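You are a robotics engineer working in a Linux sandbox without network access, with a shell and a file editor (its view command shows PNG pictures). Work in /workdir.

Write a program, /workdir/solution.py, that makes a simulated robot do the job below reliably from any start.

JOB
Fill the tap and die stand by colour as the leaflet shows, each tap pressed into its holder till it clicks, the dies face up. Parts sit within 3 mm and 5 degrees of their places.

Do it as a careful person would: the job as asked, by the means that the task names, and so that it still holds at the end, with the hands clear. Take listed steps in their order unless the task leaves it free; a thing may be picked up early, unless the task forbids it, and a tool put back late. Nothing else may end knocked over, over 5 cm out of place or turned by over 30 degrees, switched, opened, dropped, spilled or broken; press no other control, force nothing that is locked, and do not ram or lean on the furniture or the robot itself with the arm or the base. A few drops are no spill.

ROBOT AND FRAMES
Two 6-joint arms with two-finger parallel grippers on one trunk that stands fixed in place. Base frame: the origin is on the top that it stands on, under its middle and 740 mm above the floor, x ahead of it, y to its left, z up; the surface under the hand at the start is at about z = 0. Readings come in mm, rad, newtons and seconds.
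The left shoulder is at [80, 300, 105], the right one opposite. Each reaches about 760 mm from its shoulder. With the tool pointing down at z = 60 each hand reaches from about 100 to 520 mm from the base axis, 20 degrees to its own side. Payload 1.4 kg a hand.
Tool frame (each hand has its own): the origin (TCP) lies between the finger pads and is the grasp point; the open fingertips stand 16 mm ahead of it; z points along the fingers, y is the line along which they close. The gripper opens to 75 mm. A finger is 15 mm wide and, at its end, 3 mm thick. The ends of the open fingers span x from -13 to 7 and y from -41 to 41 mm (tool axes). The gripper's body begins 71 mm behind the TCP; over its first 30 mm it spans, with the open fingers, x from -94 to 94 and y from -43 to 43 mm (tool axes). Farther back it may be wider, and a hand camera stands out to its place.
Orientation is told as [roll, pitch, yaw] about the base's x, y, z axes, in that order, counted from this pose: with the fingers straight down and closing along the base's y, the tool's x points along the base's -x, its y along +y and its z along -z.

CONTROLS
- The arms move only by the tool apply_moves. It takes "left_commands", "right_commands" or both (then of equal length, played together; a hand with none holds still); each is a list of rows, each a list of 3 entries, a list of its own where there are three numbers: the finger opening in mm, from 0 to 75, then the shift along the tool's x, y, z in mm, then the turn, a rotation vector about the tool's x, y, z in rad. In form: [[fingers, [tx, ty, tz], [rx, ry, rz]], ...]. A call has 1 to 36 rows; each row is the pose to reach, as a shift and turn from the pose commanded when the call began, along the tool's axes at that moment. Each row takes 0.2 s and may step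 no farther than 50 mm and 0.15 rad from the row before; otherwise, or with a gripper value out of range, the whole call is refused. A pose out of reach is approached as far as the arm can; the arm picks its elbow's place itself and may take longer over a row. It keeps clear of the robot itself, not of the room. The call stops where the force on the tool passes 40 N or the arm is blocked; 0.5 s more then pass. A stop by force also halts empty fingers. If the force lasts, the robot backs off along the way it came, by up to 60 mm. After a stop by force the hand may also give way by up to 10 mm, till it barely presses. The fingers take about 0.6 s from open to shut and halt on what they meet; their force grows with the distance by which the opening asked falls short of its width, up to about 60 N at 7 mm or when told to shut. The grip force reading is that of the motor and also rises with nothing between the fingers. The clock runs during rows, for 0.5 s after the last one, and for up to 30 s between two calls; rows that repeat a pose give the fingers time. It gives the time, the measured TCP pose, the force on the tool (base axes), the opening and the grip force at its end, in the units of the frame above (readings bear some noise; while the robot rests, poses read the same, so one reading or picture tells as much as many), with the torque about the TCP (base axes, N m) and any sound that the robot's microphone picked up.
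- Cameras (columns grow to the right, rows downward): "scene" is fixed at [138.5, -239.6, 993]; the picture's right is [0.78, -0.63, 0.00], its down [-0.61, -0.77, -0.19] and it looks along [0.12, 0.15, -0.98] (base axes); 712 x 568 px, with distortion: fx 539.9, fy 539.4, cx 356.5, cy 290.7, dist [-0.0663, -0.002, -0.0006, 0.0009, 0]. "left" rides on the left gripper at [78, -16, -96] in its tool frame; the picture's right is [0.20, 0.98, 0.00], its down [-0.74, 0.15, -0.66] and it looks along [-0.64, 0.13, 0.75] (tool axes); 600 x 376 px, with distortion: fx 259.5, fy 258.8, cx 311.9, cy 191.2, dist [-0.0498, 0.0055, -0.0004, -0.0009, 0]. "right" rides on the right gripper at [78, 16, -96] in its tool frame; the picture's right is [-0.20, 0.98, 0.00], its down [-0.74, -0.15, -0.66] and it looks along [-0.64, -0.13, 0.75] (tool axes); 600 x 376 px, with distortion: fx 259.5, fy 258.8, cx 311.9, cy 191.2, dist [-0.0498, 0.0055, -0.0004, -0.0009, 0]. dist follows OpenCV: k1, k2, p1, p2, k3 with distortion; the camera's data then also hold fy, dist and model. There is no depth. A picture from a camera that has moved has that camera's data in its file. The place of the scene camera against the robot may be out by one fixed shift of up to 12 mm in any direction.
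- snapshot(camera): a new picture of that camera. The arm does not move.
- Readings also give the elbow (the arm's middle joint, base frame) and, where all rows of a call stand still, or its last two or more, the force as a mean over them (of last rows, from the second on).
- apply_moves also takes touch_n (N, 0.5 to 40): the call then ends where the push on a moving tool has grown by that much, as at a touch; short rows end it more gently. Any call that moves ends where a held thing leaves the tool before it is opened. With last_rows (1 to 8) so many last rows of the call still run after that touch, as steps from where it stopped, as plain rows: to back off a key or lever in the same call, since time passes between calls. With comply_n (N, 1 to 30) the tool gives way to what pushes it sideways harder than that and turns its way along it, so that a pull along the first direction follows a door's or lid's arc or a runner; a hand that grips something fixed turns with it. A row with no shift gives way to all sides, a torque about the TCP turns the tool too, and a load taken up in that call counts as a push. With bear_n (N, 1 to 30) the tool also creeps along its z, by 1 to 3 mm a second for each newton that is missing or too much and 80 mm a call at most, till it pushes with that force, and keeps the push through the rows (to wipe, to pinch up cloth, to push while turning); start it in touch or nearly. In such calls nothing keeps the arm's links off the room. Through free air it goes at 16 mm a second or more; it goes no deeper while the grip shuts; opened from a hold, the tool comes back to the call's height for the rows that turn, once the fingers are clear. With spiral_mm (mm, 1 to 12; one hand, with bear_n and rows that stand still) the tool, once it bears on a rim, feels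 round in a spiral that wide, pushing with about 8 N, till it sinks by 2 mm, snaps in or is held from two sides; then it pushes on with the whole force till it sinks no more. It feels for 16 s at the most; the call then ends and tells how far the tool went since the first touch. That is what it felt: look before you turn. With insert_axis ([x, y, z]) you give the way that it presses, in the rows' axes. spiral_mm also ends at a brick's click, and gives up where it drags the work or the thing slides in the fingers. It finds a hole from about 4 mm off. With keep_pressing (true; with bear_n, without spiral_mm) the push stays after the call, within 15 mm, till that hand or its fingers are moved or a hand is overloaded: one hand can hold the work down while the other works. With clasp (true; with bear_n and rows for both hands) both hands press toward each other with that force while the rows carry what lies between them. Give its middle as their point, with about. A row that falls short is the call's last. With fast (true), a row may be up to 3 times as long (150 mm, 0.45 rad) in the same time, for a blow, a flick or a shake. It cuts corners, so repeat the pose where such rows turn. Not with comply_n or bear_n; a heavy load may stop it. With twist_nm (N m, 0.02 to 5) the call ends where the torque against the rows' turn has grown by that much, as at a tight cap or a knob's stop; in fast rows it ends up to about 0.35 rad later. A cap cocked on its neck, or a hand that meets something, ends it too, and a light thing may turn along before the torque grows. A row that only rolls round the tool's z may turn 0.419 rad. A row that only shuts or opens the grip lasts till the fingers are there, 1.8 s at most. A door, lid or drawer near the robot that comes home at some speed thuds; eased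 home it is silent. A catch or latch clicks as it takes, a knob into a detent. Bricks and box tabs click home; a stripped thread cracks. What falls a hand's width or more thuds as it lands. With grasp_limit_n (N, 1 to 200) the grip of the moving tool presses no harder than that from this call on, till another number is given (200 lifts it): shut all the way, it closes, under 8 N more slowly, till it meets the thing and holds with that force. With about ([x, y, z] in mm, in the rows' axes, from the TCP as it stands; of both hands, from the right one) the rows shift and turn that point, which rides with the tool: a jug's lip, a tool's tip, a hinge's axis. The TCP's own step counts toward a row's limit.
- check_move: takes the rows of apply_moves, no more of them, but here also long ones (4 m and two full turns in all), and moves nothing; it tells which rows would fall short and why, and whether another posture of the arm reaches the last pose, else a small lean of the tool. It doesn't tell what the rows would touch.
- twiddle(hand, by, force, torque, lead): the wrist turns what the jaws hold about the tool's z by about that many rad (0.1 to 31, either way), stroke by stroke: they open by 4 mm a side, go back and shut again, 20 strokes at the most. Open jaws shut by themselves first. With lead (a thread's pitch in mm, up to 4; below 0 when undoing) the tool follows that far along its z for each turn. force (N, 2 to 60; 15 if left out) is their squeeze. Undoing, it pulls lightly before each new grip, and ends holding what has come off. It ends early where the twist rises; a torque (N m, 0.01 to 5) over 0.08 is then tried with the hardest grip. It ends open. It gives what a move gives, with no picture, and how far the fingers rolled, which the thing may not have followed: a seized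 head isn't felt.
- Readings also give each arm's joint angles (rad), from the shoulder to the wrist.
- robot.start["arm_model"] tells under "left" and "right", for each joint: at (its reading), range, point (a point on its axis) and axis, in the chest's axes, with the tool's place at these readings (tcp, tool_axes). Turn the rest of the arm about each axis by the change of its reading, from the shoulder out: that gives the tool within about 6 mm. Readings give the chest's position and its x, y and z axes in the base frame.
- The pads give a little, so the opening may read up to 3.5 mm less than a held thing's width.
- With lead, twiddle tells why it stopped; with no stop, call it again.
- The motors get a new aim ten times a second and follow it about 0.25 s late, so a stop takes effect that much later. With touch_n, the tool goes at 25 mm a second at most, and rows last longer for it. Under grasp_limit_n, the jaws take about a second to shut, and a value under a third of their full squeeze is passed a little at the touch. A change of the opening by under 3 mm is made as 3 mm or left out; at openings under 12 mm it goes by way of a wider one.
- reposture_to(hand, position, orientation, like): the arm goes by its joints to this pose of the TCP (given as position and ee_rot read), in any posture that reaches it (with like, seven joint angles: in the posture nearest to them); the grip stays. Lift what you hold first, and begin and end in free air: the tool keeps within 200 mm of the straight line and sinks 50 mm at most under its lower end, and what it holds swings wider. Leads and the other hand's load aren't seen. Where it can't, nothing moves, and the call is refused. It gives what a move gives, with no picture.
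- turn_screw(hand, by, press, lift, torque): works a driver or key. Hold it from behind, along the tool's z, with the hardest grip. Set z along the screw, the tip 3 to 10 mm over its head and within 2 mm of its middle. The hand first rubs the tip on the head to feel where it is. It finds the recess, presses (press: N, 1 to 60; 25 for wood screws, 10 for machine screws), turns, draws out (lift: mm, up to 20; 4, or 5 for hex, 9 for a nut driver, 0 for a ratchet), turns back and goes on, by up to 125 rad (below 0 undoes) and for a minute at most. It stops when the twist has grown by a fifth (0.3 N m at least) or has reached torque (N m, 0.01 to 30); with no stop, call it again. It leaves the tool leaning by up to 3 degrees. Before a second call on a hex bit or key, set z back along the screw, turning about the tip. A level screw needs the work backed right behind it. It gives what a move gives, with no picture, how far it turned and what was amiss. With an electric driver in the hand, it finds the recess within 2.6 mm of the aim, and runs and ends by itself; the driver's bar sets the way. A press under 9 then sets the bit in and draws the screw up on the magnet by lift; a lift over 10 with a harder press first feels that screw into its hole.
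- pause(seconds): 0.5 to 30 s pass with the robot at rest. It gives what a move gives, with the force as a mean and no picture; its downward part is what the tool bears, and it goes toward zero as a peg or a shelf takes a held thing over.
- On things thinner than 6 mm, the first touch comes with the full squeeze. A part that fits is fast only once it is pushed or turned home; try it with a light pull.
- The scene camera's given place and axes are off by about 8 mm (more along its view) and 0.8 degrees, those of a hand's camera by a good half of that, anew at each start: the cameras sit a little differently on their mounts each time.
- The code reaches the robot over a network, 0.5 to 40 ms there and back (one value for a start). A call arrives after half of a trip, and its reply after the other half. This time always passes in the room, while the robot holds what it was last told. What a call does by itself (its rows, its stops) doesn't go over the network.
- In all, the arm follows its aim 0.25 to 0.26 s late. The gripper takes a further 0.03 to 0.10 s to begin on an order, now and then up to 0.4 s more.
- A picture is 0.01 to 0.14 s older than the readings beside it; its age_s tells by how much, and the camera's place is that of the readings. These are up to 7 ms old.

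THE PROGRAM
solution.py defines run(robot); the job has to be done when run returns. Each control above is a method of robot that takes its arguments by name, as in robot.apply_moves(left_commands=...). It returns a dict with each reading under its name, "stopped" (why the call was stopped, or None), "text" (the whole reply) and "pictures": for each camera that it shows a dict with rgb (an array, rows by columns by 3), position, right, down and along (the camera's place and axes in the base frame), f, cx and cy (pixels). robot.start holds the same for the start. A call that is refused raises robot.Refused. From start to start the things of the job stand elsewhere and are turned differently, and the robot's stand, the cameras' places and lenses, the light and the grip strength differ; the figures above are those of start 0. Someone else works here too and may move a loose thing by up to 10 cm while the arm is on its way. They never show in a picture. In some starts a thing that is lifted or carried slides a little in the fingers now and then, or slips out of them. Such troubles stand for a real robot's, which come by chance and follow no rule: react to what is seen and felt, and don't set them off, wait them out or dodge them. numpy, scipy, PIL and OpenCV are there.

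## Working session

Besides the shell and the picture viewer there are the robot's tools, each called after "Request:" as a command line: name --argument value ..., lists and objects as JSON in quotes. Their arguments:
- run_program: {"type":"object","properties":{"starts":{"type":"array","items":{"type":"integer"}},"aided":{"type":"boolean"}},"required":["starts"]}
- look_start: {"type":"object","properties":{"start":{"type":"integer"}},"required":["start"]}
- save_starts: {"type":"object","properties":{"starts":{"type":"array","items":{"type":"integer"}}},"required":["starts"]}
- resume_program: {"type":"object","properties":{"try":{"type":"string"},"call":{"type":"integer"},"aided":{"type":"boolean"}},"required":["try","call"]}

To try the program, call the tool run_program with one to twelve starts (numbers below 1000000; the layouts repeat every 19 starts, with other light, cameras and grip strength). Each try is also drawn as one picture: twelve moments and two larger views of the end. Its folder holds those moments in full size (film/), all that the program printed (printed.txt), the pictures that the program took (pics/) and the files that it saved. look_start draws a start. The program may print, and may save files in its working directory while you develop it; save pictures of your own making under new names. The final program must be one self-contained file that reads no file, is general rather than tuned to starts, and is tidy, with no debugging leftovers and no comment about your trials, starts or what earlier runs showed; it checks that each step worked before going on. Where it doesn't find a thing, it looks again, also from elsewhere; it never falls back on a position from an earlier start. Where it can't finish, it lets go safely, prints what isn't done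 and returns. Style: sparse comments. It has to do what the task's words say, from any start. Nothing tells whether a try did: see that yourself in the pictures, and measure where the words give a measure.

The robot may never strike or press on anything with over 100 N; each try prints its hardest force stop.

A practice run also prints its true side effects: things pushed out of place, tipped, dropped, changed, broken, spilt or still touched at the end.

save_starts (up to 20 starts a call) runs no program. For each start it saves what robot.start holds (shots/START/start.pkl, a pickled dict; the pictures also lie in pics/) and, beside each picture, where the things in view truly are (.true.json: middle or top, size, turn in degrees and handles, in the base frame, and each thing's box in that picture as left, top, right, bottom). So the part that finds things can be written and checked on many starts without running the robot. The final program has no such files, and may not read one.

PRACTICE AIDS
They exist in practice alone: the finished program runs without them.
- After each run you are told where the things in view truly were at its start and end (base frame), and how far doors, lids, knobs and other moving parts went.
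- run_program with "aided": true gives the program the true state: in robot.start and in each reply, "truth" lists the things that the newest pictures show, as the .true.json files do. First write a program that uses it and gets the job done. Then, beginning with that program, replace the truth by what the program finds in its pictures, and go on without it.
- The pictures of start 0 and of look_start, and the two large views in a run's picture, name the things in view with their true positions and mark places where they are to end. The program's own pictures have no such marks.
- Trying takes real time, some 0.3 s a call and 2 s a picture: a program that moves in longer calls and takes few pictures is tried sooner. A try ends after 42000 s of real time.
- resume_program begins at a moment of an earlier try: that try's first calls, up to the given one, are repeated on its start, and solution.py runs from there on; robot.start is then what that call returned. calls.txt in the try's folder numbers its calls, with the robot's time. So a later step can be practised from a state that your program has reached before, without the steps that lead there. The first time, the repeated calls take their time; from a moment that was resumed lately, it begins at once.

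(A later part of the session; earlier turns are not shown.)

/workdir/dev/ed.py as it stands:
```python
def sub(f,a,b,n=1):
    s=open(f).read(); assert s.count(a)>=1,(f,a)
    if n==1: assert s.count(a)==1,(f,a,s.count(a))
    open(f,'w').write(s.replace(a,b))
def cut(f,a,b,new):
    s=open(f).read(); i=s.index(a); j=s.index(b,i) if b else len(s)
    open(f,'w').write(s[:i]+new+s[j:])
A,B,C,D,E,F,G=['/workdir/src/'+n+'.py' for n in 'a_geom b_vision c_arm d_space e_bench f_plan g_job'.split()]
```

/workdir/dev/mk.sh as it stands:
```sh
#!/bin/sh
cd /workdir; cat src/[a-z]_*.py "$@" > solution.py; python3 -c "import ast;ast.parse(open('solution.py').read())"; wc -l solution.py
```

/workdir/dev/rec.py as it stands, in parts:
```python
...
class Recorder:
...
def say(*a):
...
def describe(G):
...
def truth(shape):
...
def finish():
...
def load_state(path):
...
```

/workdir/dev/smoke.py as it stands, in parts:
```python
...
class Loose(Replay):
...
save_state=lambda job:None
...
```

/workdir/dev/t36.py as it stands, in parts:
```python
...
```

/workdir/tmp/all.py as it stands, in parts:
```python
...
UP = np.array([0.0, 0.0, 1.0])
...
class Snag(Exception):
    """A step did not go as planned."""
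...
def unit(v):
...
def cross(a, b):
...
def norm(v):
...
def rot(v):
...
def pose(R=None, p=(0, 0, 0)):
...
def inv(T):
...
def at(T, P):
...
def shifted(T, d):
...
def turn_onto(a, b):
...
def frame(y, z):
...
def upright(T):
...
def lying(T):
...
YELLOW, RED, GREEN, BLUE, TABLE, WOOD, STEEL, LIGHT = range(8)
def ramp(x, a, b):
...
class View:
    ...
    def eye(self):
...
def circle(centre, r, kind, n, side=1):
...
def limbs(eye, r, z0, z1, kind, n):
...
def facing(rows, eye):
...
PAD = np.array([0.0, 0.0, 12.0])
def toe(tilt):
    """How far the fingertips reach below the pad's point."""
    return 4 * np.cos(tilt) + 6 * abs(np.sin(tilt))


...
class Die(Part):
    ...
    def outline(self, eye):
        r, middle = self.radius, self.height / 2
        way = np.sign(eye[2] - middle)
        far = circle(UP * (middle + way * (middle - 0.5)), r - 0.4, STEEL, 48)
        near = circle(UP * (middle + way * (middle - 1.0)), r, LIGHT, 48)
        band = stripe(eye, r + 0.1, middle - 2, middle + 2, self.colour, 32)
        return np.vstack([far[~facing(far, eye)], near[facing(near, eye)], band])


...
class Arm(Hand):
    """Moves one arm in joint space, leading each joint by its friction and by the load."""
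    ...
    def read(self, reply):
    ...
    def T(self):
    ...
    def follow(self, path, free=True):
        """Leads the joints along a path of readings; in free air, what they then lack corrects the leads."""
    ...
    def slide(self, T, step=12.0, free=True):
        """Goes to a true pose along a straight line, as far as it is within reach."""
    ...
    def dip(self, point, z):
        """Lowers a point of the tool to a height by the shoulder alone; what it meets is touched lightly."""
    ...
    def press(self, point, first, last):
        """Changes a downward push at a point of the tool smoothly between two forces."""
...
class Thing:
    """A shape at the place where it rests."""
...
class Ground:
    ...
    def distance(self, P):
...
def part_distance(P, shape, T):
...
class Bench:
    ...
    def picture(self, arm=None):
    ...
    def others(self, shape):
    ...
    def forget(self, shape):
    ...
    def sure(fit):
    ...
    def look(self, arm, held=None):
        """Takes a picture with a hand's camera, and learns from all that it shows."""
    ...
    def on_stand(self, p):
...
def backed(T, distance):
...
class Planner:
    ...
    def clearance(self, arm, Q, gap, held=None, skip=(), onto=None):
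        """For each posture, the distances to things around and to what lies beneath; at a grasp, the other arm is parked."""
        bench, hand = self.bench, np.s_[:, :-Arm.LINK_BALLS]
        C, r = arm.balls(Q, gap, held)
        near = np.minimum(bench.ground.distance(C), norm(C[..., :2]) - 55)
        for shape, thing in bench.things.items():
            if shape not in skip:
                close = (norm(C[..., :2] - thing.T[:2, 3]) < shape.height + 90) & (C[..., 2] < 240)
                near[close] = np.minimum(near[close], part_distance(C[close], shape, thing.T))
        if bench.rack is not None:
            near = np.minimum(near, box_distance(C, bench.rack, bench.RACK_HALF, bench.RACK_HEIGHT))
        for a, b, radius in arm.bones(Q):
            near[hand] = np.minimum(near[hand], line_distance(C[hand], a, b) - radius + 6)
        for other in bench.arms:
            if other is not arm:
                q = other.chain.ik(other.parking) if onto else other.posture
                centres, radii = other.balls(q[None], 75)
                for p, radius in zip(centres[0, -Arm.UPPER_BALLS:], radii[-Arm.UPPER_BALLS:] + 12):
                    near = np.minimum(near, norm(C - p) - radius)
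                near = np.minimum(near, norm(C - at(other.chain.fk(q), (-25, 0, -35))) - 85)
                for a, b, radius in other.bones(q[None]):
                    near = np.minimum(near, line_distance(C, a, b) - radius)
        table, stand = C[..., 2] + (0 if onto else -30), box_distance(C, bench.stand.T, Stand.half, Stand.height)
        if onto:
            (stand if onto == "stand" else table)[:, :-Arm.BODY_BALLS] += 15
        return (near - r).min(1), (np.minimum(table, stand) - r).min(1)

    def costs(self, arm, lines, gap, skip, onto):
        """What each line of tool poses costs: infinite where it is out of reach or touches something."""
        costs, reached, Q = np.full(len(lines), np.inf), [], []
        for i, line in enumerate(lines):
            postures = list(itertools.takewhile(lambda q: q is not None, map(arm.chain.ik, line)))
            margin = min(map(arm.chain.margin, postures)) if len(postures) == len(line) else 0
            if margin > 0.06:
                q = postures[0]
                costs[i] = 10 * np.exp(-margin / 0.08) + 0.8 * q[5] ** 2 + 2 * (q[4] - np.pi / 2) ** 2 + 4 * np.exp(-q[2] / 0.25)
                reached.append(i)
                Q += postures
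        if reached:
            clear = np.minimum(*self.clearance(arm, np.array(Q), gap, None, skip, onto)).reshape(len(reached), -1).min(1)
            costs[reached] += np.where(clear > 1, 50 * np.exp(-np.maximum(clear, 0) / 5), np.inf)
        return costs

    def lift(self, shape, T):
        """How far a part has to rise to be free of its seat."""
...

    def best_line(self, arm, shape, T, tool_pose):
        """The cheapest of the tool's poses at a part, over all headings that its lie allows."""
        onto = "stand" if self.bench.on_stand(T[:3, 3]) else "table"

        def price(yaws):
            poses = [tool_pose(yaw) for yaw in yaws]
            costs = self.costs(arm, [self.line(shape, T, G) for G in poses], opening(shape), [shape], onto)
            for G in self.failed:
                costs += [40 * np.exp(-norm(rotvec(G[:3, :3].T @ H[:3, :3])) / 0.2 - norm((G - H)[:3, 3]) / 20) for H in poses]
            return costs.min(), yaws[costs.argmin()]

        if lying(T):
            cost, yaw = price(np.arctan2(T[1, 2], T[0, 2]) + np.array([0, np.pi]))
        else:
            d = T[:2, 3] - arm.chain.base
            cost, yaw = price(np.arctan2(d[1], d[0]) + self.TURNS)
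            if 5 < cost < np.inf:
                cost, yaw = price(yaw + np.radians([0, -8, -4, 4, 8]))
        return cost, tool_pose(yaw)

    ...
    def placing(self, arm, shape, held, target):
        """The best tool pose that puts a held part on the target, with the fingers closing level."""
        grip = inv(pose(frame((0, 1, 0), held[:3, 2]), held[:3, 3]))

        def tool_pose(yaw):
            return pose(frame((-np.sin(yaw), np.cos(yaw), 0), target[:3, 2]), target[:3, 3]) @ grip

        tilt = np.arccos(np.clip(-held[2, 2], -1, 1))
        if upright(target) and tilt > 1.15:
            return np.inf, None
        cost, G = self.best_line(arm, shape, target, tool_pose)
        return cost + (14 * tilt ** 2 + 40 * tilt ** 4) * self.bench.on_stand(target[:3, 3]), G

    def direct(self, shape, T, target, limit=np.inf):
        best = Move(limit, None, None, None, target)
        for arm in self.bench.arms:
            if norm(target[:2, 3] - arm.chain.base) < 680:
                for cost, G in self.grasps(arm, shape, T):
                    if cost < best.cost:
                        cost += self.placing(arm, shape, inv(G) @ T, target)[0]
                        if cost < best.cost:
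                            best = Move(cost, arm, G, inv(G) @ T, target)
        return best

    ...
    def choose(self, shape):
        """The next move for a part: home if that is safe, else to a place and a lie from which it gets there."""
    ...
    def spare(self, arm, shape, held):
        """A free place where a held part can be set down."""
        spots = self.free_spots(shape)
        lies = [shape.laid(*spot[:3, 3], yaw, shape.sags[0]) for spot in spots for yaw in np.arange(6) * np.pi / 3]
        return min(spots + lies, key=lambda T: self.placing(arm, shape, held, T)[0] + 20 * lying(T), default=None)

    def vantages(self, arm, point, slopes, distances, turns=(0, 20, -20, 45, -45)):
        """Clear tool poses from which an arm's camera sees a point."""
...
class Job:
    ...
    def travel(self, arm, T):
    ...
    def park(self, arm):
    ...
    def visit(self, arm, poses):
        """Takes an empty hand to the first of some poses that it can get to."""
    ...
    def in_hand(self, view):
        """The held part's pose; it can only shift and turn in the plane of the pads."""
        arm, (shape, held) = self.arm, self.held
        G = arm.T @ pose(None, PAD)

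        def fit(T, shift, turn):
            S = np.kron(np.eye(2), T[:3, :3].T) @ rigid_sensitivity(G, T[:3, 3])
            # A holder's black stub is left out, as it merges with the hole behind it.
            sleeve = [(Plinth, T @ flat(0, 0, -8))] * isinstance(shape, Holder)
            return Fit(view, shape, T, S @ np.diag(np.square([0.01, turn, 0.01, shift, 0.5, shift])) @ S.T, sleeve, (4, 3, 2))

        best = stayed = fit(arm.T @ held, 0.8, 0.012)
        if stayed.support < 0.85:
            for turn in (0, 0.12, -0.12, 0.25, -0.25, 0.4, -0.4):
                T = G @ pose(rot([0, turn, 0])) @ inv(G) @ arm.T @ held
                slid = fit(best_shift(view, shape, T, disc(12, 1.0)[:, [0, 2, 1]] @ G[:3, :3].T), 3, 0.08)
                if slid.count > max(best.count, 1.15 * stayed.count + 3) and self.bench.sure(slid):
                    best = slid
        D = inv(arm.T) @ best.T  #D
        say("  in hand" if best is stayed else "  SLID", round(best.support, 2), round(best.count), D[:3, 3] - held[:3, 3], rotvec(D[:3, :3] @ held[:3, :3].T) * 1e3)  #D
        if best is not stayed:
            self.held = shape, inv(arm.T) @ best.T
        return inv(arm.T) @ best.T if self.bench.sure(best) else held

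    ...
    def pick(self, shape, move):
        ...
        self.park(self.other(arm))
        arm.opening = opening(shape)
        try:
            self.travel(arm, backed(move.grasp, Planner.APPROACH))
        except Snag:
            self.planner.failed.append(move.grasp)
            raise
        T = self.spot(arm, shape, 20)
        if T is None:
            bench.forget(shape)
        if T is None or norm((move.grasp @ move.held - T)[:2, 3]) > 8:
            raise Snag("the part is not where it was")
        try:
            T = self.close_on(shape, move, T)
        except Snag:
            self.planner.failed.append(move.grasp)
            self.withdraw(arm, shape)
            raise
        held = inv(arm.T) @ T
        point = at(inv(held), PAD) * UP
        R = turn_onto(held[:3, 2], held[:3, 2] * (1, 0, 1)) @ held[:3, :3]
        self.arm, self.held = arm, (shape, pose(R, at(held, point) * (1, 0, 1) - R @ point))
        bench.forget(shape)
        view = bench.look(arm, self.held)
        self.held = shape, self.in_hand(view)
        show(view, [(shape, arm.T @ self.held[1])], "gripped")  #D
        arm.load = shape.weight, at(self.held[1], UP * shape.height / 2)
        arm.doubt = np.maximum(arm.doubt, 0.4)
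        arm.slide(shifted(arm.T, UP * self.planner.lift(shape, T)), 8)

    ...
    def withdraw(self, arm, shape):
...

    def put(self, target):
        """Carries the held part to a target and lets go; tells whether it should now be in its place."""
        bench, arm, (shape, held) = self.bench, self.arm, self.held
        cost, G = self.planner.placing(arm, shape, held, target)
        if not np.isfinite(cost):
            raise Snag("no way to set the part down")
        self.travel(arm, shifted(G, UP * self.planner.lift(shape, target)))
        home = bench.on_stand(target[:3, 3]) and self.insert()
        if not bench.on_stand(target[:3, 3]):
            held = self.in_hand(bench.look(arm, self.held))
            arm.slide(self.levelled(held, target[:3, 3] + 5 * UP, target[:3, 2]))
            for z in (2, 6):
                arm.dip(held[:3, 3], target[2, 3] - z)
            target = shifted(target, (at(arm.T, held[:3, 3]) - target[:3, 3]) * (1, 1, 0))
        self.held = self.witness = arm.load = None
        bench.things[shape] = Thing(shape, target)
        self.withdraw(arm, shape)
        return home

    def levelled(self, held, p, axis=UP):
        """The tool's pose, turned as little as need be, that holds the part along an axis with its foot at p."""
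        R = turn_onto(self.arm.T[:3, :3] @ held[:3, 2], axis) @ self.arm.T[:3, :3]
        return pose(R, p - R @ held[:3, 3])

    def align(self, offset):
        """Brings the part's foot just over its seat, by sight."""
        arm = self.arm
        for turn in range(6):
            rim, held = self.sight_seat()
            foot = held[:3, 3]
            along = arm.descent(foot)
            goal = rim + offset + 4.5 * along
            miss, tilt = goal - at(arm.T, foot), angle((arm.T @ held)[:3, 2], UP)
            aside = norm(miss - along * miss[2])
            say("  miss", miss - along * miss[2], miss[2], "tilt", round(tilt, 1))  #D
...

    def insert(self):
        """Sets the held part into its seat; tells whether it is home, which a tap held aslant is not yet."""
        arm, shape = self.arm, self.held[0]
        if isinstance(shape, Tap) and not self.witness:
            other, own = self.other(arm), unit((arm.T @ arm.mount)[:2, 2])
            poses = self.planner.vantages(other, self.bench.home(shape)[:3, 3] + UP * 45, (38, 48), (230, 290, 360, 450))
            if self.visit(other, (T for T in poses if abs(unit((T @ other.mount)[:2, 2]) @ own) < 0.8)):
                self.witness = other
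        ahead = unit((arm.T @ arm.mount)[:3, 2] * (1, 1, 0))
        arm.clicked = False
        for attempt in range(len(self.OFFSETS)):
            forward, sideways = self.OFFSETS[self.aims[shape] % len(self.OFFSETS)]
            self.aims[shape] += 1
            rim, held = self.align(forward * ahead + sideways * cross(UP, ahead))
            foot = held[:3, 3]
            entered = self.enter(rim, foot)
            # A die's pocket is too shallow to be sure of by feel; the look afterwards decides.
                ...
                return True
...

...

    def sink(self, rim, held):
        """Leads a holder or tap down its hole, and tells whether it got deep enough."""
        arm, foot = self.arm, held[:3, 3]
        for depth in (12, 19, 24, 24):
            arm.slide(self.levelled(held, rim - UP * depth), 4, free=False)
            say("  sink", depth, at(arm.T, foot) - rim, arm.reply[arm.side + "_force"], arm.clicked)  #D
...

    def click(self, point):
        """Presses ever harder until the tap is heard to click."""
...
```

View /workdir/tmp/a.png

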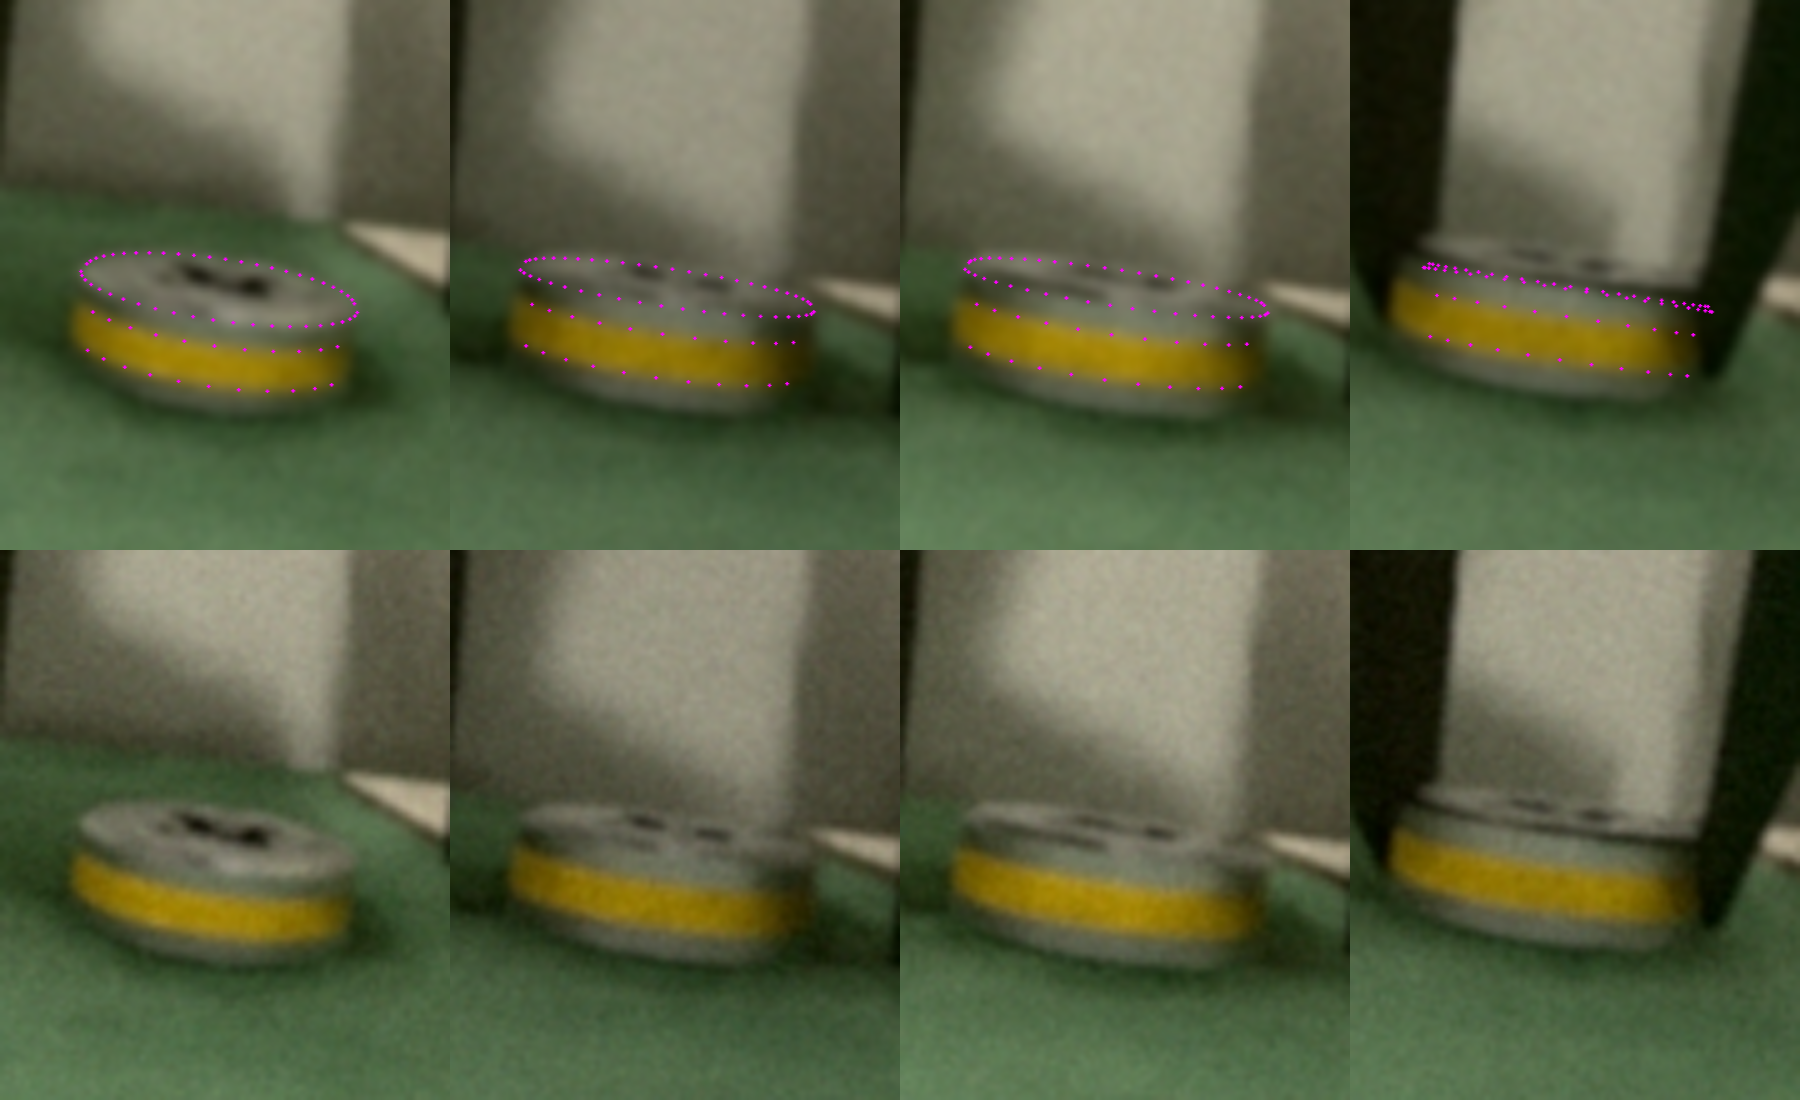

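```bash
cd /workdir; python3 - <<'E'
exec(open('/workdir/dev/ed.py').read())
sub(B,"    return 4 * np.cos(tilt) + 6 * abs(np.sin(tilt))","    return 4 * np.cos(tilt) + max(6 * np.sin(tilt), -11 * np.sin(tilt))")
sub(B,'''        return np.vstack([far[~facing(far, eye)], near[facing(near, eye)], band])
''','''        if abs(eye[2] - middle) - middle > 0.22 * norm(eye):
            return np.vstack([far[~facing(far, eye)], near[facing(near, eye)], band])
        under = circle(UP * (middle - way * (middle - 0.7)), r - 0.3, LIGHT, 24, 0)
        return np.vstack([band, limbs(eye, r, middle - 2, middle + 2, self.colour, 4), under[facing(under, eye)]])
''')
sub(G,"if slid.count > max(best.count, 1.15 * stayed.count + 3) and self.bench.sure(slid):","if slid.count > max(best.count, 1.15 * stayed.count + 3) and slid.support > 0.66 and self.bench.sure(slid):")
# planner
sub(F,"near = np.minimum(bench.ground.distance(C), norm(C[..., :2]) - 55)","near = np.minimum(bench.ground.distance(C), norm(C[..., :2]) - 45 - r)")
sub(F,"radii[-Arm.UPPER_BALLS:] + 12","radii[-Arm.UPPER_BALLS:] + 25")
sub(F,"(-25, 0, -35))) - 85)","(-25, 0, -35))) - 95)")
sub(F,'''                costs[i] = 10 * np.exp(-margin / 0.08) + 0.8 * q[5] ** 2 + 2 * (q[4] - np.pi / 2) ** 2 + 4 * np.exp(-q[2] / 0.25)
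''','''                swing = (14 if onto == "stand" else 2) * (q[4] - np.pi / 2) ** 2
                costs[i] = 10 * np.exp(-margin / 0.08) + 0.8 * q[5] ** 2 + swing + 10 * np.exp(-q[2] / 0.3)
''')
sub(F,'''            for G in self.failed:
''','''            costs += self.hidden(shape, T, np.array([(backed(G, back) @ arm.mount)[:3, 3] for G in poses for back in (0, 30)])).reshape(-1, 2).sum(1)
            for G in self.failed:
''')
sub(F,'''    def best_line(self''','''    def hidden(self, shape, T, eyes):
        """What it costs that other parts stand between each eye and a part."""
        mark = at(T, UP * shape.mark)
        P, room = mark + (eyes - mark)[:, None] * np.linspace(0.15, 0.85, 12)[:, None], np.full(len(eyes), 100.0)
        for other, where in self.bench.others(shape):
            if norm(where[:2, 3] - mark[:2]) < 150:
                room = np.minimum(room, part_distance(P, other, where).min(1))
        return 4 * ramp(room, 9, 1)

    def best_line(self''')
cut(F,"        grip = inv(pose(frame","    def direct",'''        on_stand, axis = self.bench.on_stand(target[:3, 3]), held[:3, 2]
        tilt = np.arctan2(-axis[0], -axis[2])
        if upright(target) and abs(tilt) > 1.15:
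            return np.inf, None
        # On the open bench, a part that is set down a little aslant rights itself.
        lean = (np.clip(tilt, -0.65, 0.8) - tilt) * (upright(target) and not on_stand)
        grip = inv(pose(frame((0, 1, 0), rot([0, lean, 0]) @ axis), held[:3, 3]))

        def tool_pose(yaw):
            return pose(frame((-np.sin(yaw), np.cos(yaw), 0), target[:3, 2]), target[:3, 3] + UP * shape.radius * abs(lean)) @ grip

        cost, G = self.best_line(arm, shape, target, tool_pose)
        return cost + 500 * lean ** 2 + ((14 if tilt > 0 else 28) * tilt ** 2 + 40 * tilt ** 4) * on_stand, G

''')
sub(F,"+ 20 * lying(T)","+ 100 * lying(T)")
sub(G,'''        if T is None:
            bench.forget(shape)
''','''        if T is None:
            bench.forget(shape)
            self.planner.failed.append(move.grasp)
''')
sub(G,"        arm.load = shape.weight, at(self.held[1], UP * shape.height / 2)\n","        arm.load, arm.clicked = (shape.weight, at(self.held[1], UP * shape.height / 2)), False\n")
cut(G,"    def put(self","    def levelled",'''    def put(self, target):
        """Carries the held part to a target and lets go; tells whether it should now be in its place."""
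        bench, arm, shape, home = self.bench, self.arm, self.held[0], False

        def placing():
            cost, G = self.planner.placing(arm, *self.held, target)
            if not np.isfinite(cost):
                raise Snag("no way to set the part down")
            return G

        self.travel(arm, shifted(placing(), UP * self.planner.lift(shape, target)))
        if bench.on_stand(target[:3, 3]):
            try:
                home = self.insert()
            except Snag:
                home = isinstance(shape, Tap) and arm.clicked
                if not home:
                    raise
        else:
            held = self.held[1]
            self.in_hand(bench.look(arm, self.held))
            if self.held[1] is not held:
                self.travel(arm, shifted(placing(), UP * Planner.HOVER))
            foot = self.held[1][:3, 3]
            arm.slide(shifted(arm.T, target[:3, 3] + 6 * UP - at(arm.T, foot)))
            for z in (2, 6):
                arm.dip(foot, target[2, 3] - z)
            target = shifted(target, (at(arm.T, foot) - target[:3, 3]) * (1, 1, 0))
        self.held = arm.load = None
        bench.things[shape] = Thing(shape, target)
        self.withdraw(arm, shape)
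        return home

''')
sub(G,'''    def levelled(self, held, p, axis=UP):
        """The tool's pose, turned as little as need be, that holds the part along an axis with its foot at p."""
        R = turn_onto(self.arm.T[:3, :3] @ held[:3, 2], axis)''','''    def levelled(self, held, p):
        """The tool's pose, turned as little as need be, that holds the part upright with its foot at p."""
        R = turn_onto(self.arm.T[:3, :3] @ held[:3, 2], UP)''')
cut(G,"    def insert(self","    def sink",'''    def call_witness(self):
        """Brings the other hand's camera to see the held tap from the side."""
        other, own = self.other(self.arm), unit((self.arm.T @ self.arm.mount)[:2, 2])
        poses = self.planner.vantages(other, self.bench.home(self.held[0])[:3, 3] + UP * 45, (38, 48, 30), (250, 300, 370, 450))
        if self.visit(other, (T for T in poses if abs(unit((T @ other.mount)[:2, 2]) @ own) < 0.8)):
            self.witness = other

    def dismiss_witness(self):
        self.witness = None
        self.park(self.other(self.arm))

    def insert(self):
        """Sets the held part into its seat; tells whether it is home, which a tap held aslant is not yet."""
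        arm, shape = self.arm, self.held[0]
        ahead = unit((arm.T @ arm.mount)[:3, 2] * (1, 1, 0))
        for attempt in range(len(self.OFFSETS)):
            if isinstance(shape, Tap) and not self.witness:
                self.call_witness()
            forward, sideways = self.OFFSETS[self.aims[shape] % len(self.OFFSETS)]
            self.aims[shape] += 1
            rim, held = self.align((forward * ahead + sideways * cross(UP, ahead)) * (0.6 if isinstance(shape, Die) else 1))
            foot = held[:3, 3]
            if isinstance(shape, Die):
                if self.nest(rim, held, attempt >= 2):
                    return True
            elif self.enter(rim, foot) and self.sink(rim, held):
                if isinstance(shape, Holder) or held[2, 2] > -0.8:
                    return isinstance(shape, Holder) or arm.clicked
                if self.click(foot):
                    return True
            arm.follow([arm.q], free=False)
            arm.slide(shifted(arm.T, UP * (rim[2] + 7 - at(arm.T, foot)[2])))
        raise Snag("the part does not go in")

    def nest(self, rim, held, anyway):
        """Lowers a die till it is felt to be in its pocket; where the fingertips would hide that, only till it touches."""
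        arm, foot = self.arm, held[:3, 3]
        room = at(arm.T, PAD)[2] - toe(np.arctan2(-held[0, 2], -held[2, 2])) - at(arm.T, foot)[2]
        for z in (-5, -9, -12):
            arm.dip(foot, rim[2] + z)
            off = at(arm.T, foot) - rim
            say("  lower", z, off, room)  #D
            if off[2] < 1 and (anyway or room < 3.2) or z < -5 and off[2] < -2.2:
                return True
            if norm(off[:2]) > 3.5:
                break
        return False

    def enter(self, rim, foot):
        """Lowers a holder or tap, and tells whether it went past the rim."""
        arm = self.arm
        for z in (-5, -9, -12):
            arm.dip(foot, rim[2] + z)
            say("  lower", z, at(arm.T, foot) - rim)  #D
            if z < -5 and at(arm.T, foot)[2] < rim[2] - 4.5:
                return True
        arm.press(foot, 0, 7)
        say("  nudge", at(arm.T, foot) - rim)  #D
        return at(arm.T, foot)[2] < rim[2] - 5.5

''')
sub(G,'''        arm, foot = self.arm, held[:3, 3]
        for depth in''','''        arm, foot = self.arm, held[:3, 3]
        self.dismiss_witness()
        for depth in''')
sub(G,'''            self.held = self.witness = arm.load = None
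        elif self.held:
            with contextlib.suppress(Snag):
''','''            self.held = self.witness = arm.load = None
        elif self.held:
            self.dismiss_witness()
            with contextlib.suppress(Snag):
''')
E
cat > dev/e12.py <<'E'


def run(robot):
    global REC
    REC = Recorder(robot)
    try:
        job = load_state(STATE); job.planner.failed = []; b = job.bench
        for s in [b.shapes[i] for i in DROP]:
            move = job.planner.choose(s); say(s.name, move.arm.side, describe(move.grasp), move.cost); arm = move.arm
            job.pick(s, move)
            d = unit((b.home(s)[:3, 3] - arm.T[:3, 3]) * (1, 1, 0))
            arm.slide(shifted(arm.T, d * (25 + 10 * s.colour) + UP * 20))
            b.last_seen[s] = at(arm.T, job.held[1][:3, 3]); job.held = arm.load = None
            arm.grip(60); arm.slide(shifted(arm.T, UP * 30)); truth(s)
        job.park(arm); views = []
        for s in [b.shapes[i] for i in DROP]:
            for arm in b.arms:
                job.park(job.other(arm))
                if job.visit(arm, job.planner.vantages(arm, b.last_seen[s] * (1, 1, 0), (65, 55, 75, 45), (270, 330))):
                    views.append(b.look(arm))
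        for arm in b.arms: job.park(arm)
        views.append(b.picture())
        for s in [b.shapes[i] for i in DROP]: truth(s)
        job.dev_views = views; save_state(job)
    except Exception: say(traceback.format_exc()); print(traceback.format_exc()[-400:])
    finish()
E
export OMP_NUM_THREADS=1 OPENBLAS_NUM_THREADS=1; python3 dev/t36.py 245 200 239 230;  python3 dev/smoke.py 015_start203 2 | cut -c1-150; ls runs/018_start258 runs/018_start253 | grep state | tr '\n' ' '
echo "STATE, DROP = '/workdir/runs/018_start258/state_344.pkl', (9, 11, 8, 10)" > tmp/p.py; sh dev/mk.sh dev/rec.py dev/e12.py tmp/p.py
```

```text
245 L17 23s rd:r30/10=5 gd:l-29/27=9* bd:l-18/10=9* yd:l-26/48=36* yh:r24/0=4 rh:r-5/10=4 gh:r-15/0=2 bh:r-66/36=9* yt:r38/20=3 rt:r90/10=3 gt:r44/20=3 bt:r57/20=3
200 L10 33s rd:r93/10=7 gd:r12/20=7 bd:r70/10=3 yd:r87/36=29* yh:r-63/36=8* gh:r-52/-10=11 bh:r-67/32=9* rh:r12/36=22* yt:r30/20=4 rt:r80/10=3 gt:r37/27=6 bt:r48/20=3
239 L11 24s rd:r93/10=7 gd:l-13/20=9* bd:r-8/0=4 yd:r12/44=25* yh:r17/10=2 rh:r10/10=4 gh:r-50/44=10* bh:r-53/36=8* yt:r29/20=4 rt:r31/20=3 gt:r36/27=6 bt:r48/20=3
230 L2 12s yd:l-28/20=6 rd:r60/10=4 gd:l-46/32=9* bd:r-26/-10=9 yh:r-91/20=6 rh:r-25/10=5 gh:r-39/0=3 bh:r-47/40=8* yt:r24/20=5 rt:r24/20=3 gt:r31/32=9 bt:r41/20=3
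  69   seated? yellow die 1.0 57 0.86 0.4 0.9
  69 red die right (yaw 87 tilt 20) 6.7 [ 338.54 -166.14   22.  ]
71 29.939421892166138
state_104.pkl state_133.pkl state_174.pkl state_202.pkl state_232.pkl state_269.pkl state_301.pkl state_336.pkl state_401.pkl state_42.pkl state_436.pkl state_70.pkl state_126.pkl state_151.pkl state_195.pkl state_225.pkl state_254.pkl state_301.pkl state_344.pkl state_42.pkl state_423.pkl state_456.pkl state_489.pkl state_68.pkl 2067 solution.py
```

```bash
cd /workdir && ls && wc -l src/*.py && cat tmp/p.py && cat dev/e12.py && cat dev/mk.sh
```

```text
dev
pics
runs
shots
solution.py
src
start0
tmp
  175 src/a_geom.py
  465 src/b_vision.py
  337 src/c_arm.py
   65 src/d_space.py
  228 src/e_bench.py
  243 src/f_plan.py
  478 src/g_job.py
 1991 total
STATE, DROP = '/workdir/runs/018_start258/state_344.pkl', (9, 11, 8, 10)


def run(robot):
    global REC
    REC = Recorder(robot)
    try:
        job = load_state(STATE); job.planner.failed = []; b = job.bench
        for s in [b.shapes[i] for i in DROP]:
            move = job.planner.choose(s); say(s.name, move.arm.side, describe(move.grasp), move.cost); arm = move.arm
            job.pick(s, move)
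            d = unit((b.home(s)[:3, 3] - arm.T[:3, 3]) * (1, 1, 0))
            arm.slide(shifted(arm.T, d * (25 + 10 * s.colour) + UP * 20))
            b.last_seen[s] = at(arm.T, job.held[1][:3, 3]); job.held = arm.load = None
            arm.grip(60); arm.slide(shifted(arm.T, UP * 30)); truth(s)
        job.park(arm); views = []
        for s in [b.shapes[i] for i in DROP]:
            for arm in b.arms:
                job.park(job.other(arm))
                if job.visit(arm, job.planner.vantages(arm, b.last_seen[s] * (1, 1, 0), (65, 55, 75, 45), (270, 330))):
                    views.append(b.look(arm))
        for arm in b.arms: job.park(arm)
        views.append(b.picture())
        for s in [b.shapes[i] for i in DROP]: truth(s)
        job.dev_views = views; save_state(job)
    except Exception: say(traceback.format_exc()); print(traceback.format_exc()[-400:])
    finish()
#!/bin/sh
cd /workdir; cat src/[a-z]_*.py "$@" > solution.py; python3 -c "import ast;ast.parse(open('solution.py').read())"; wc -l solution.py
```

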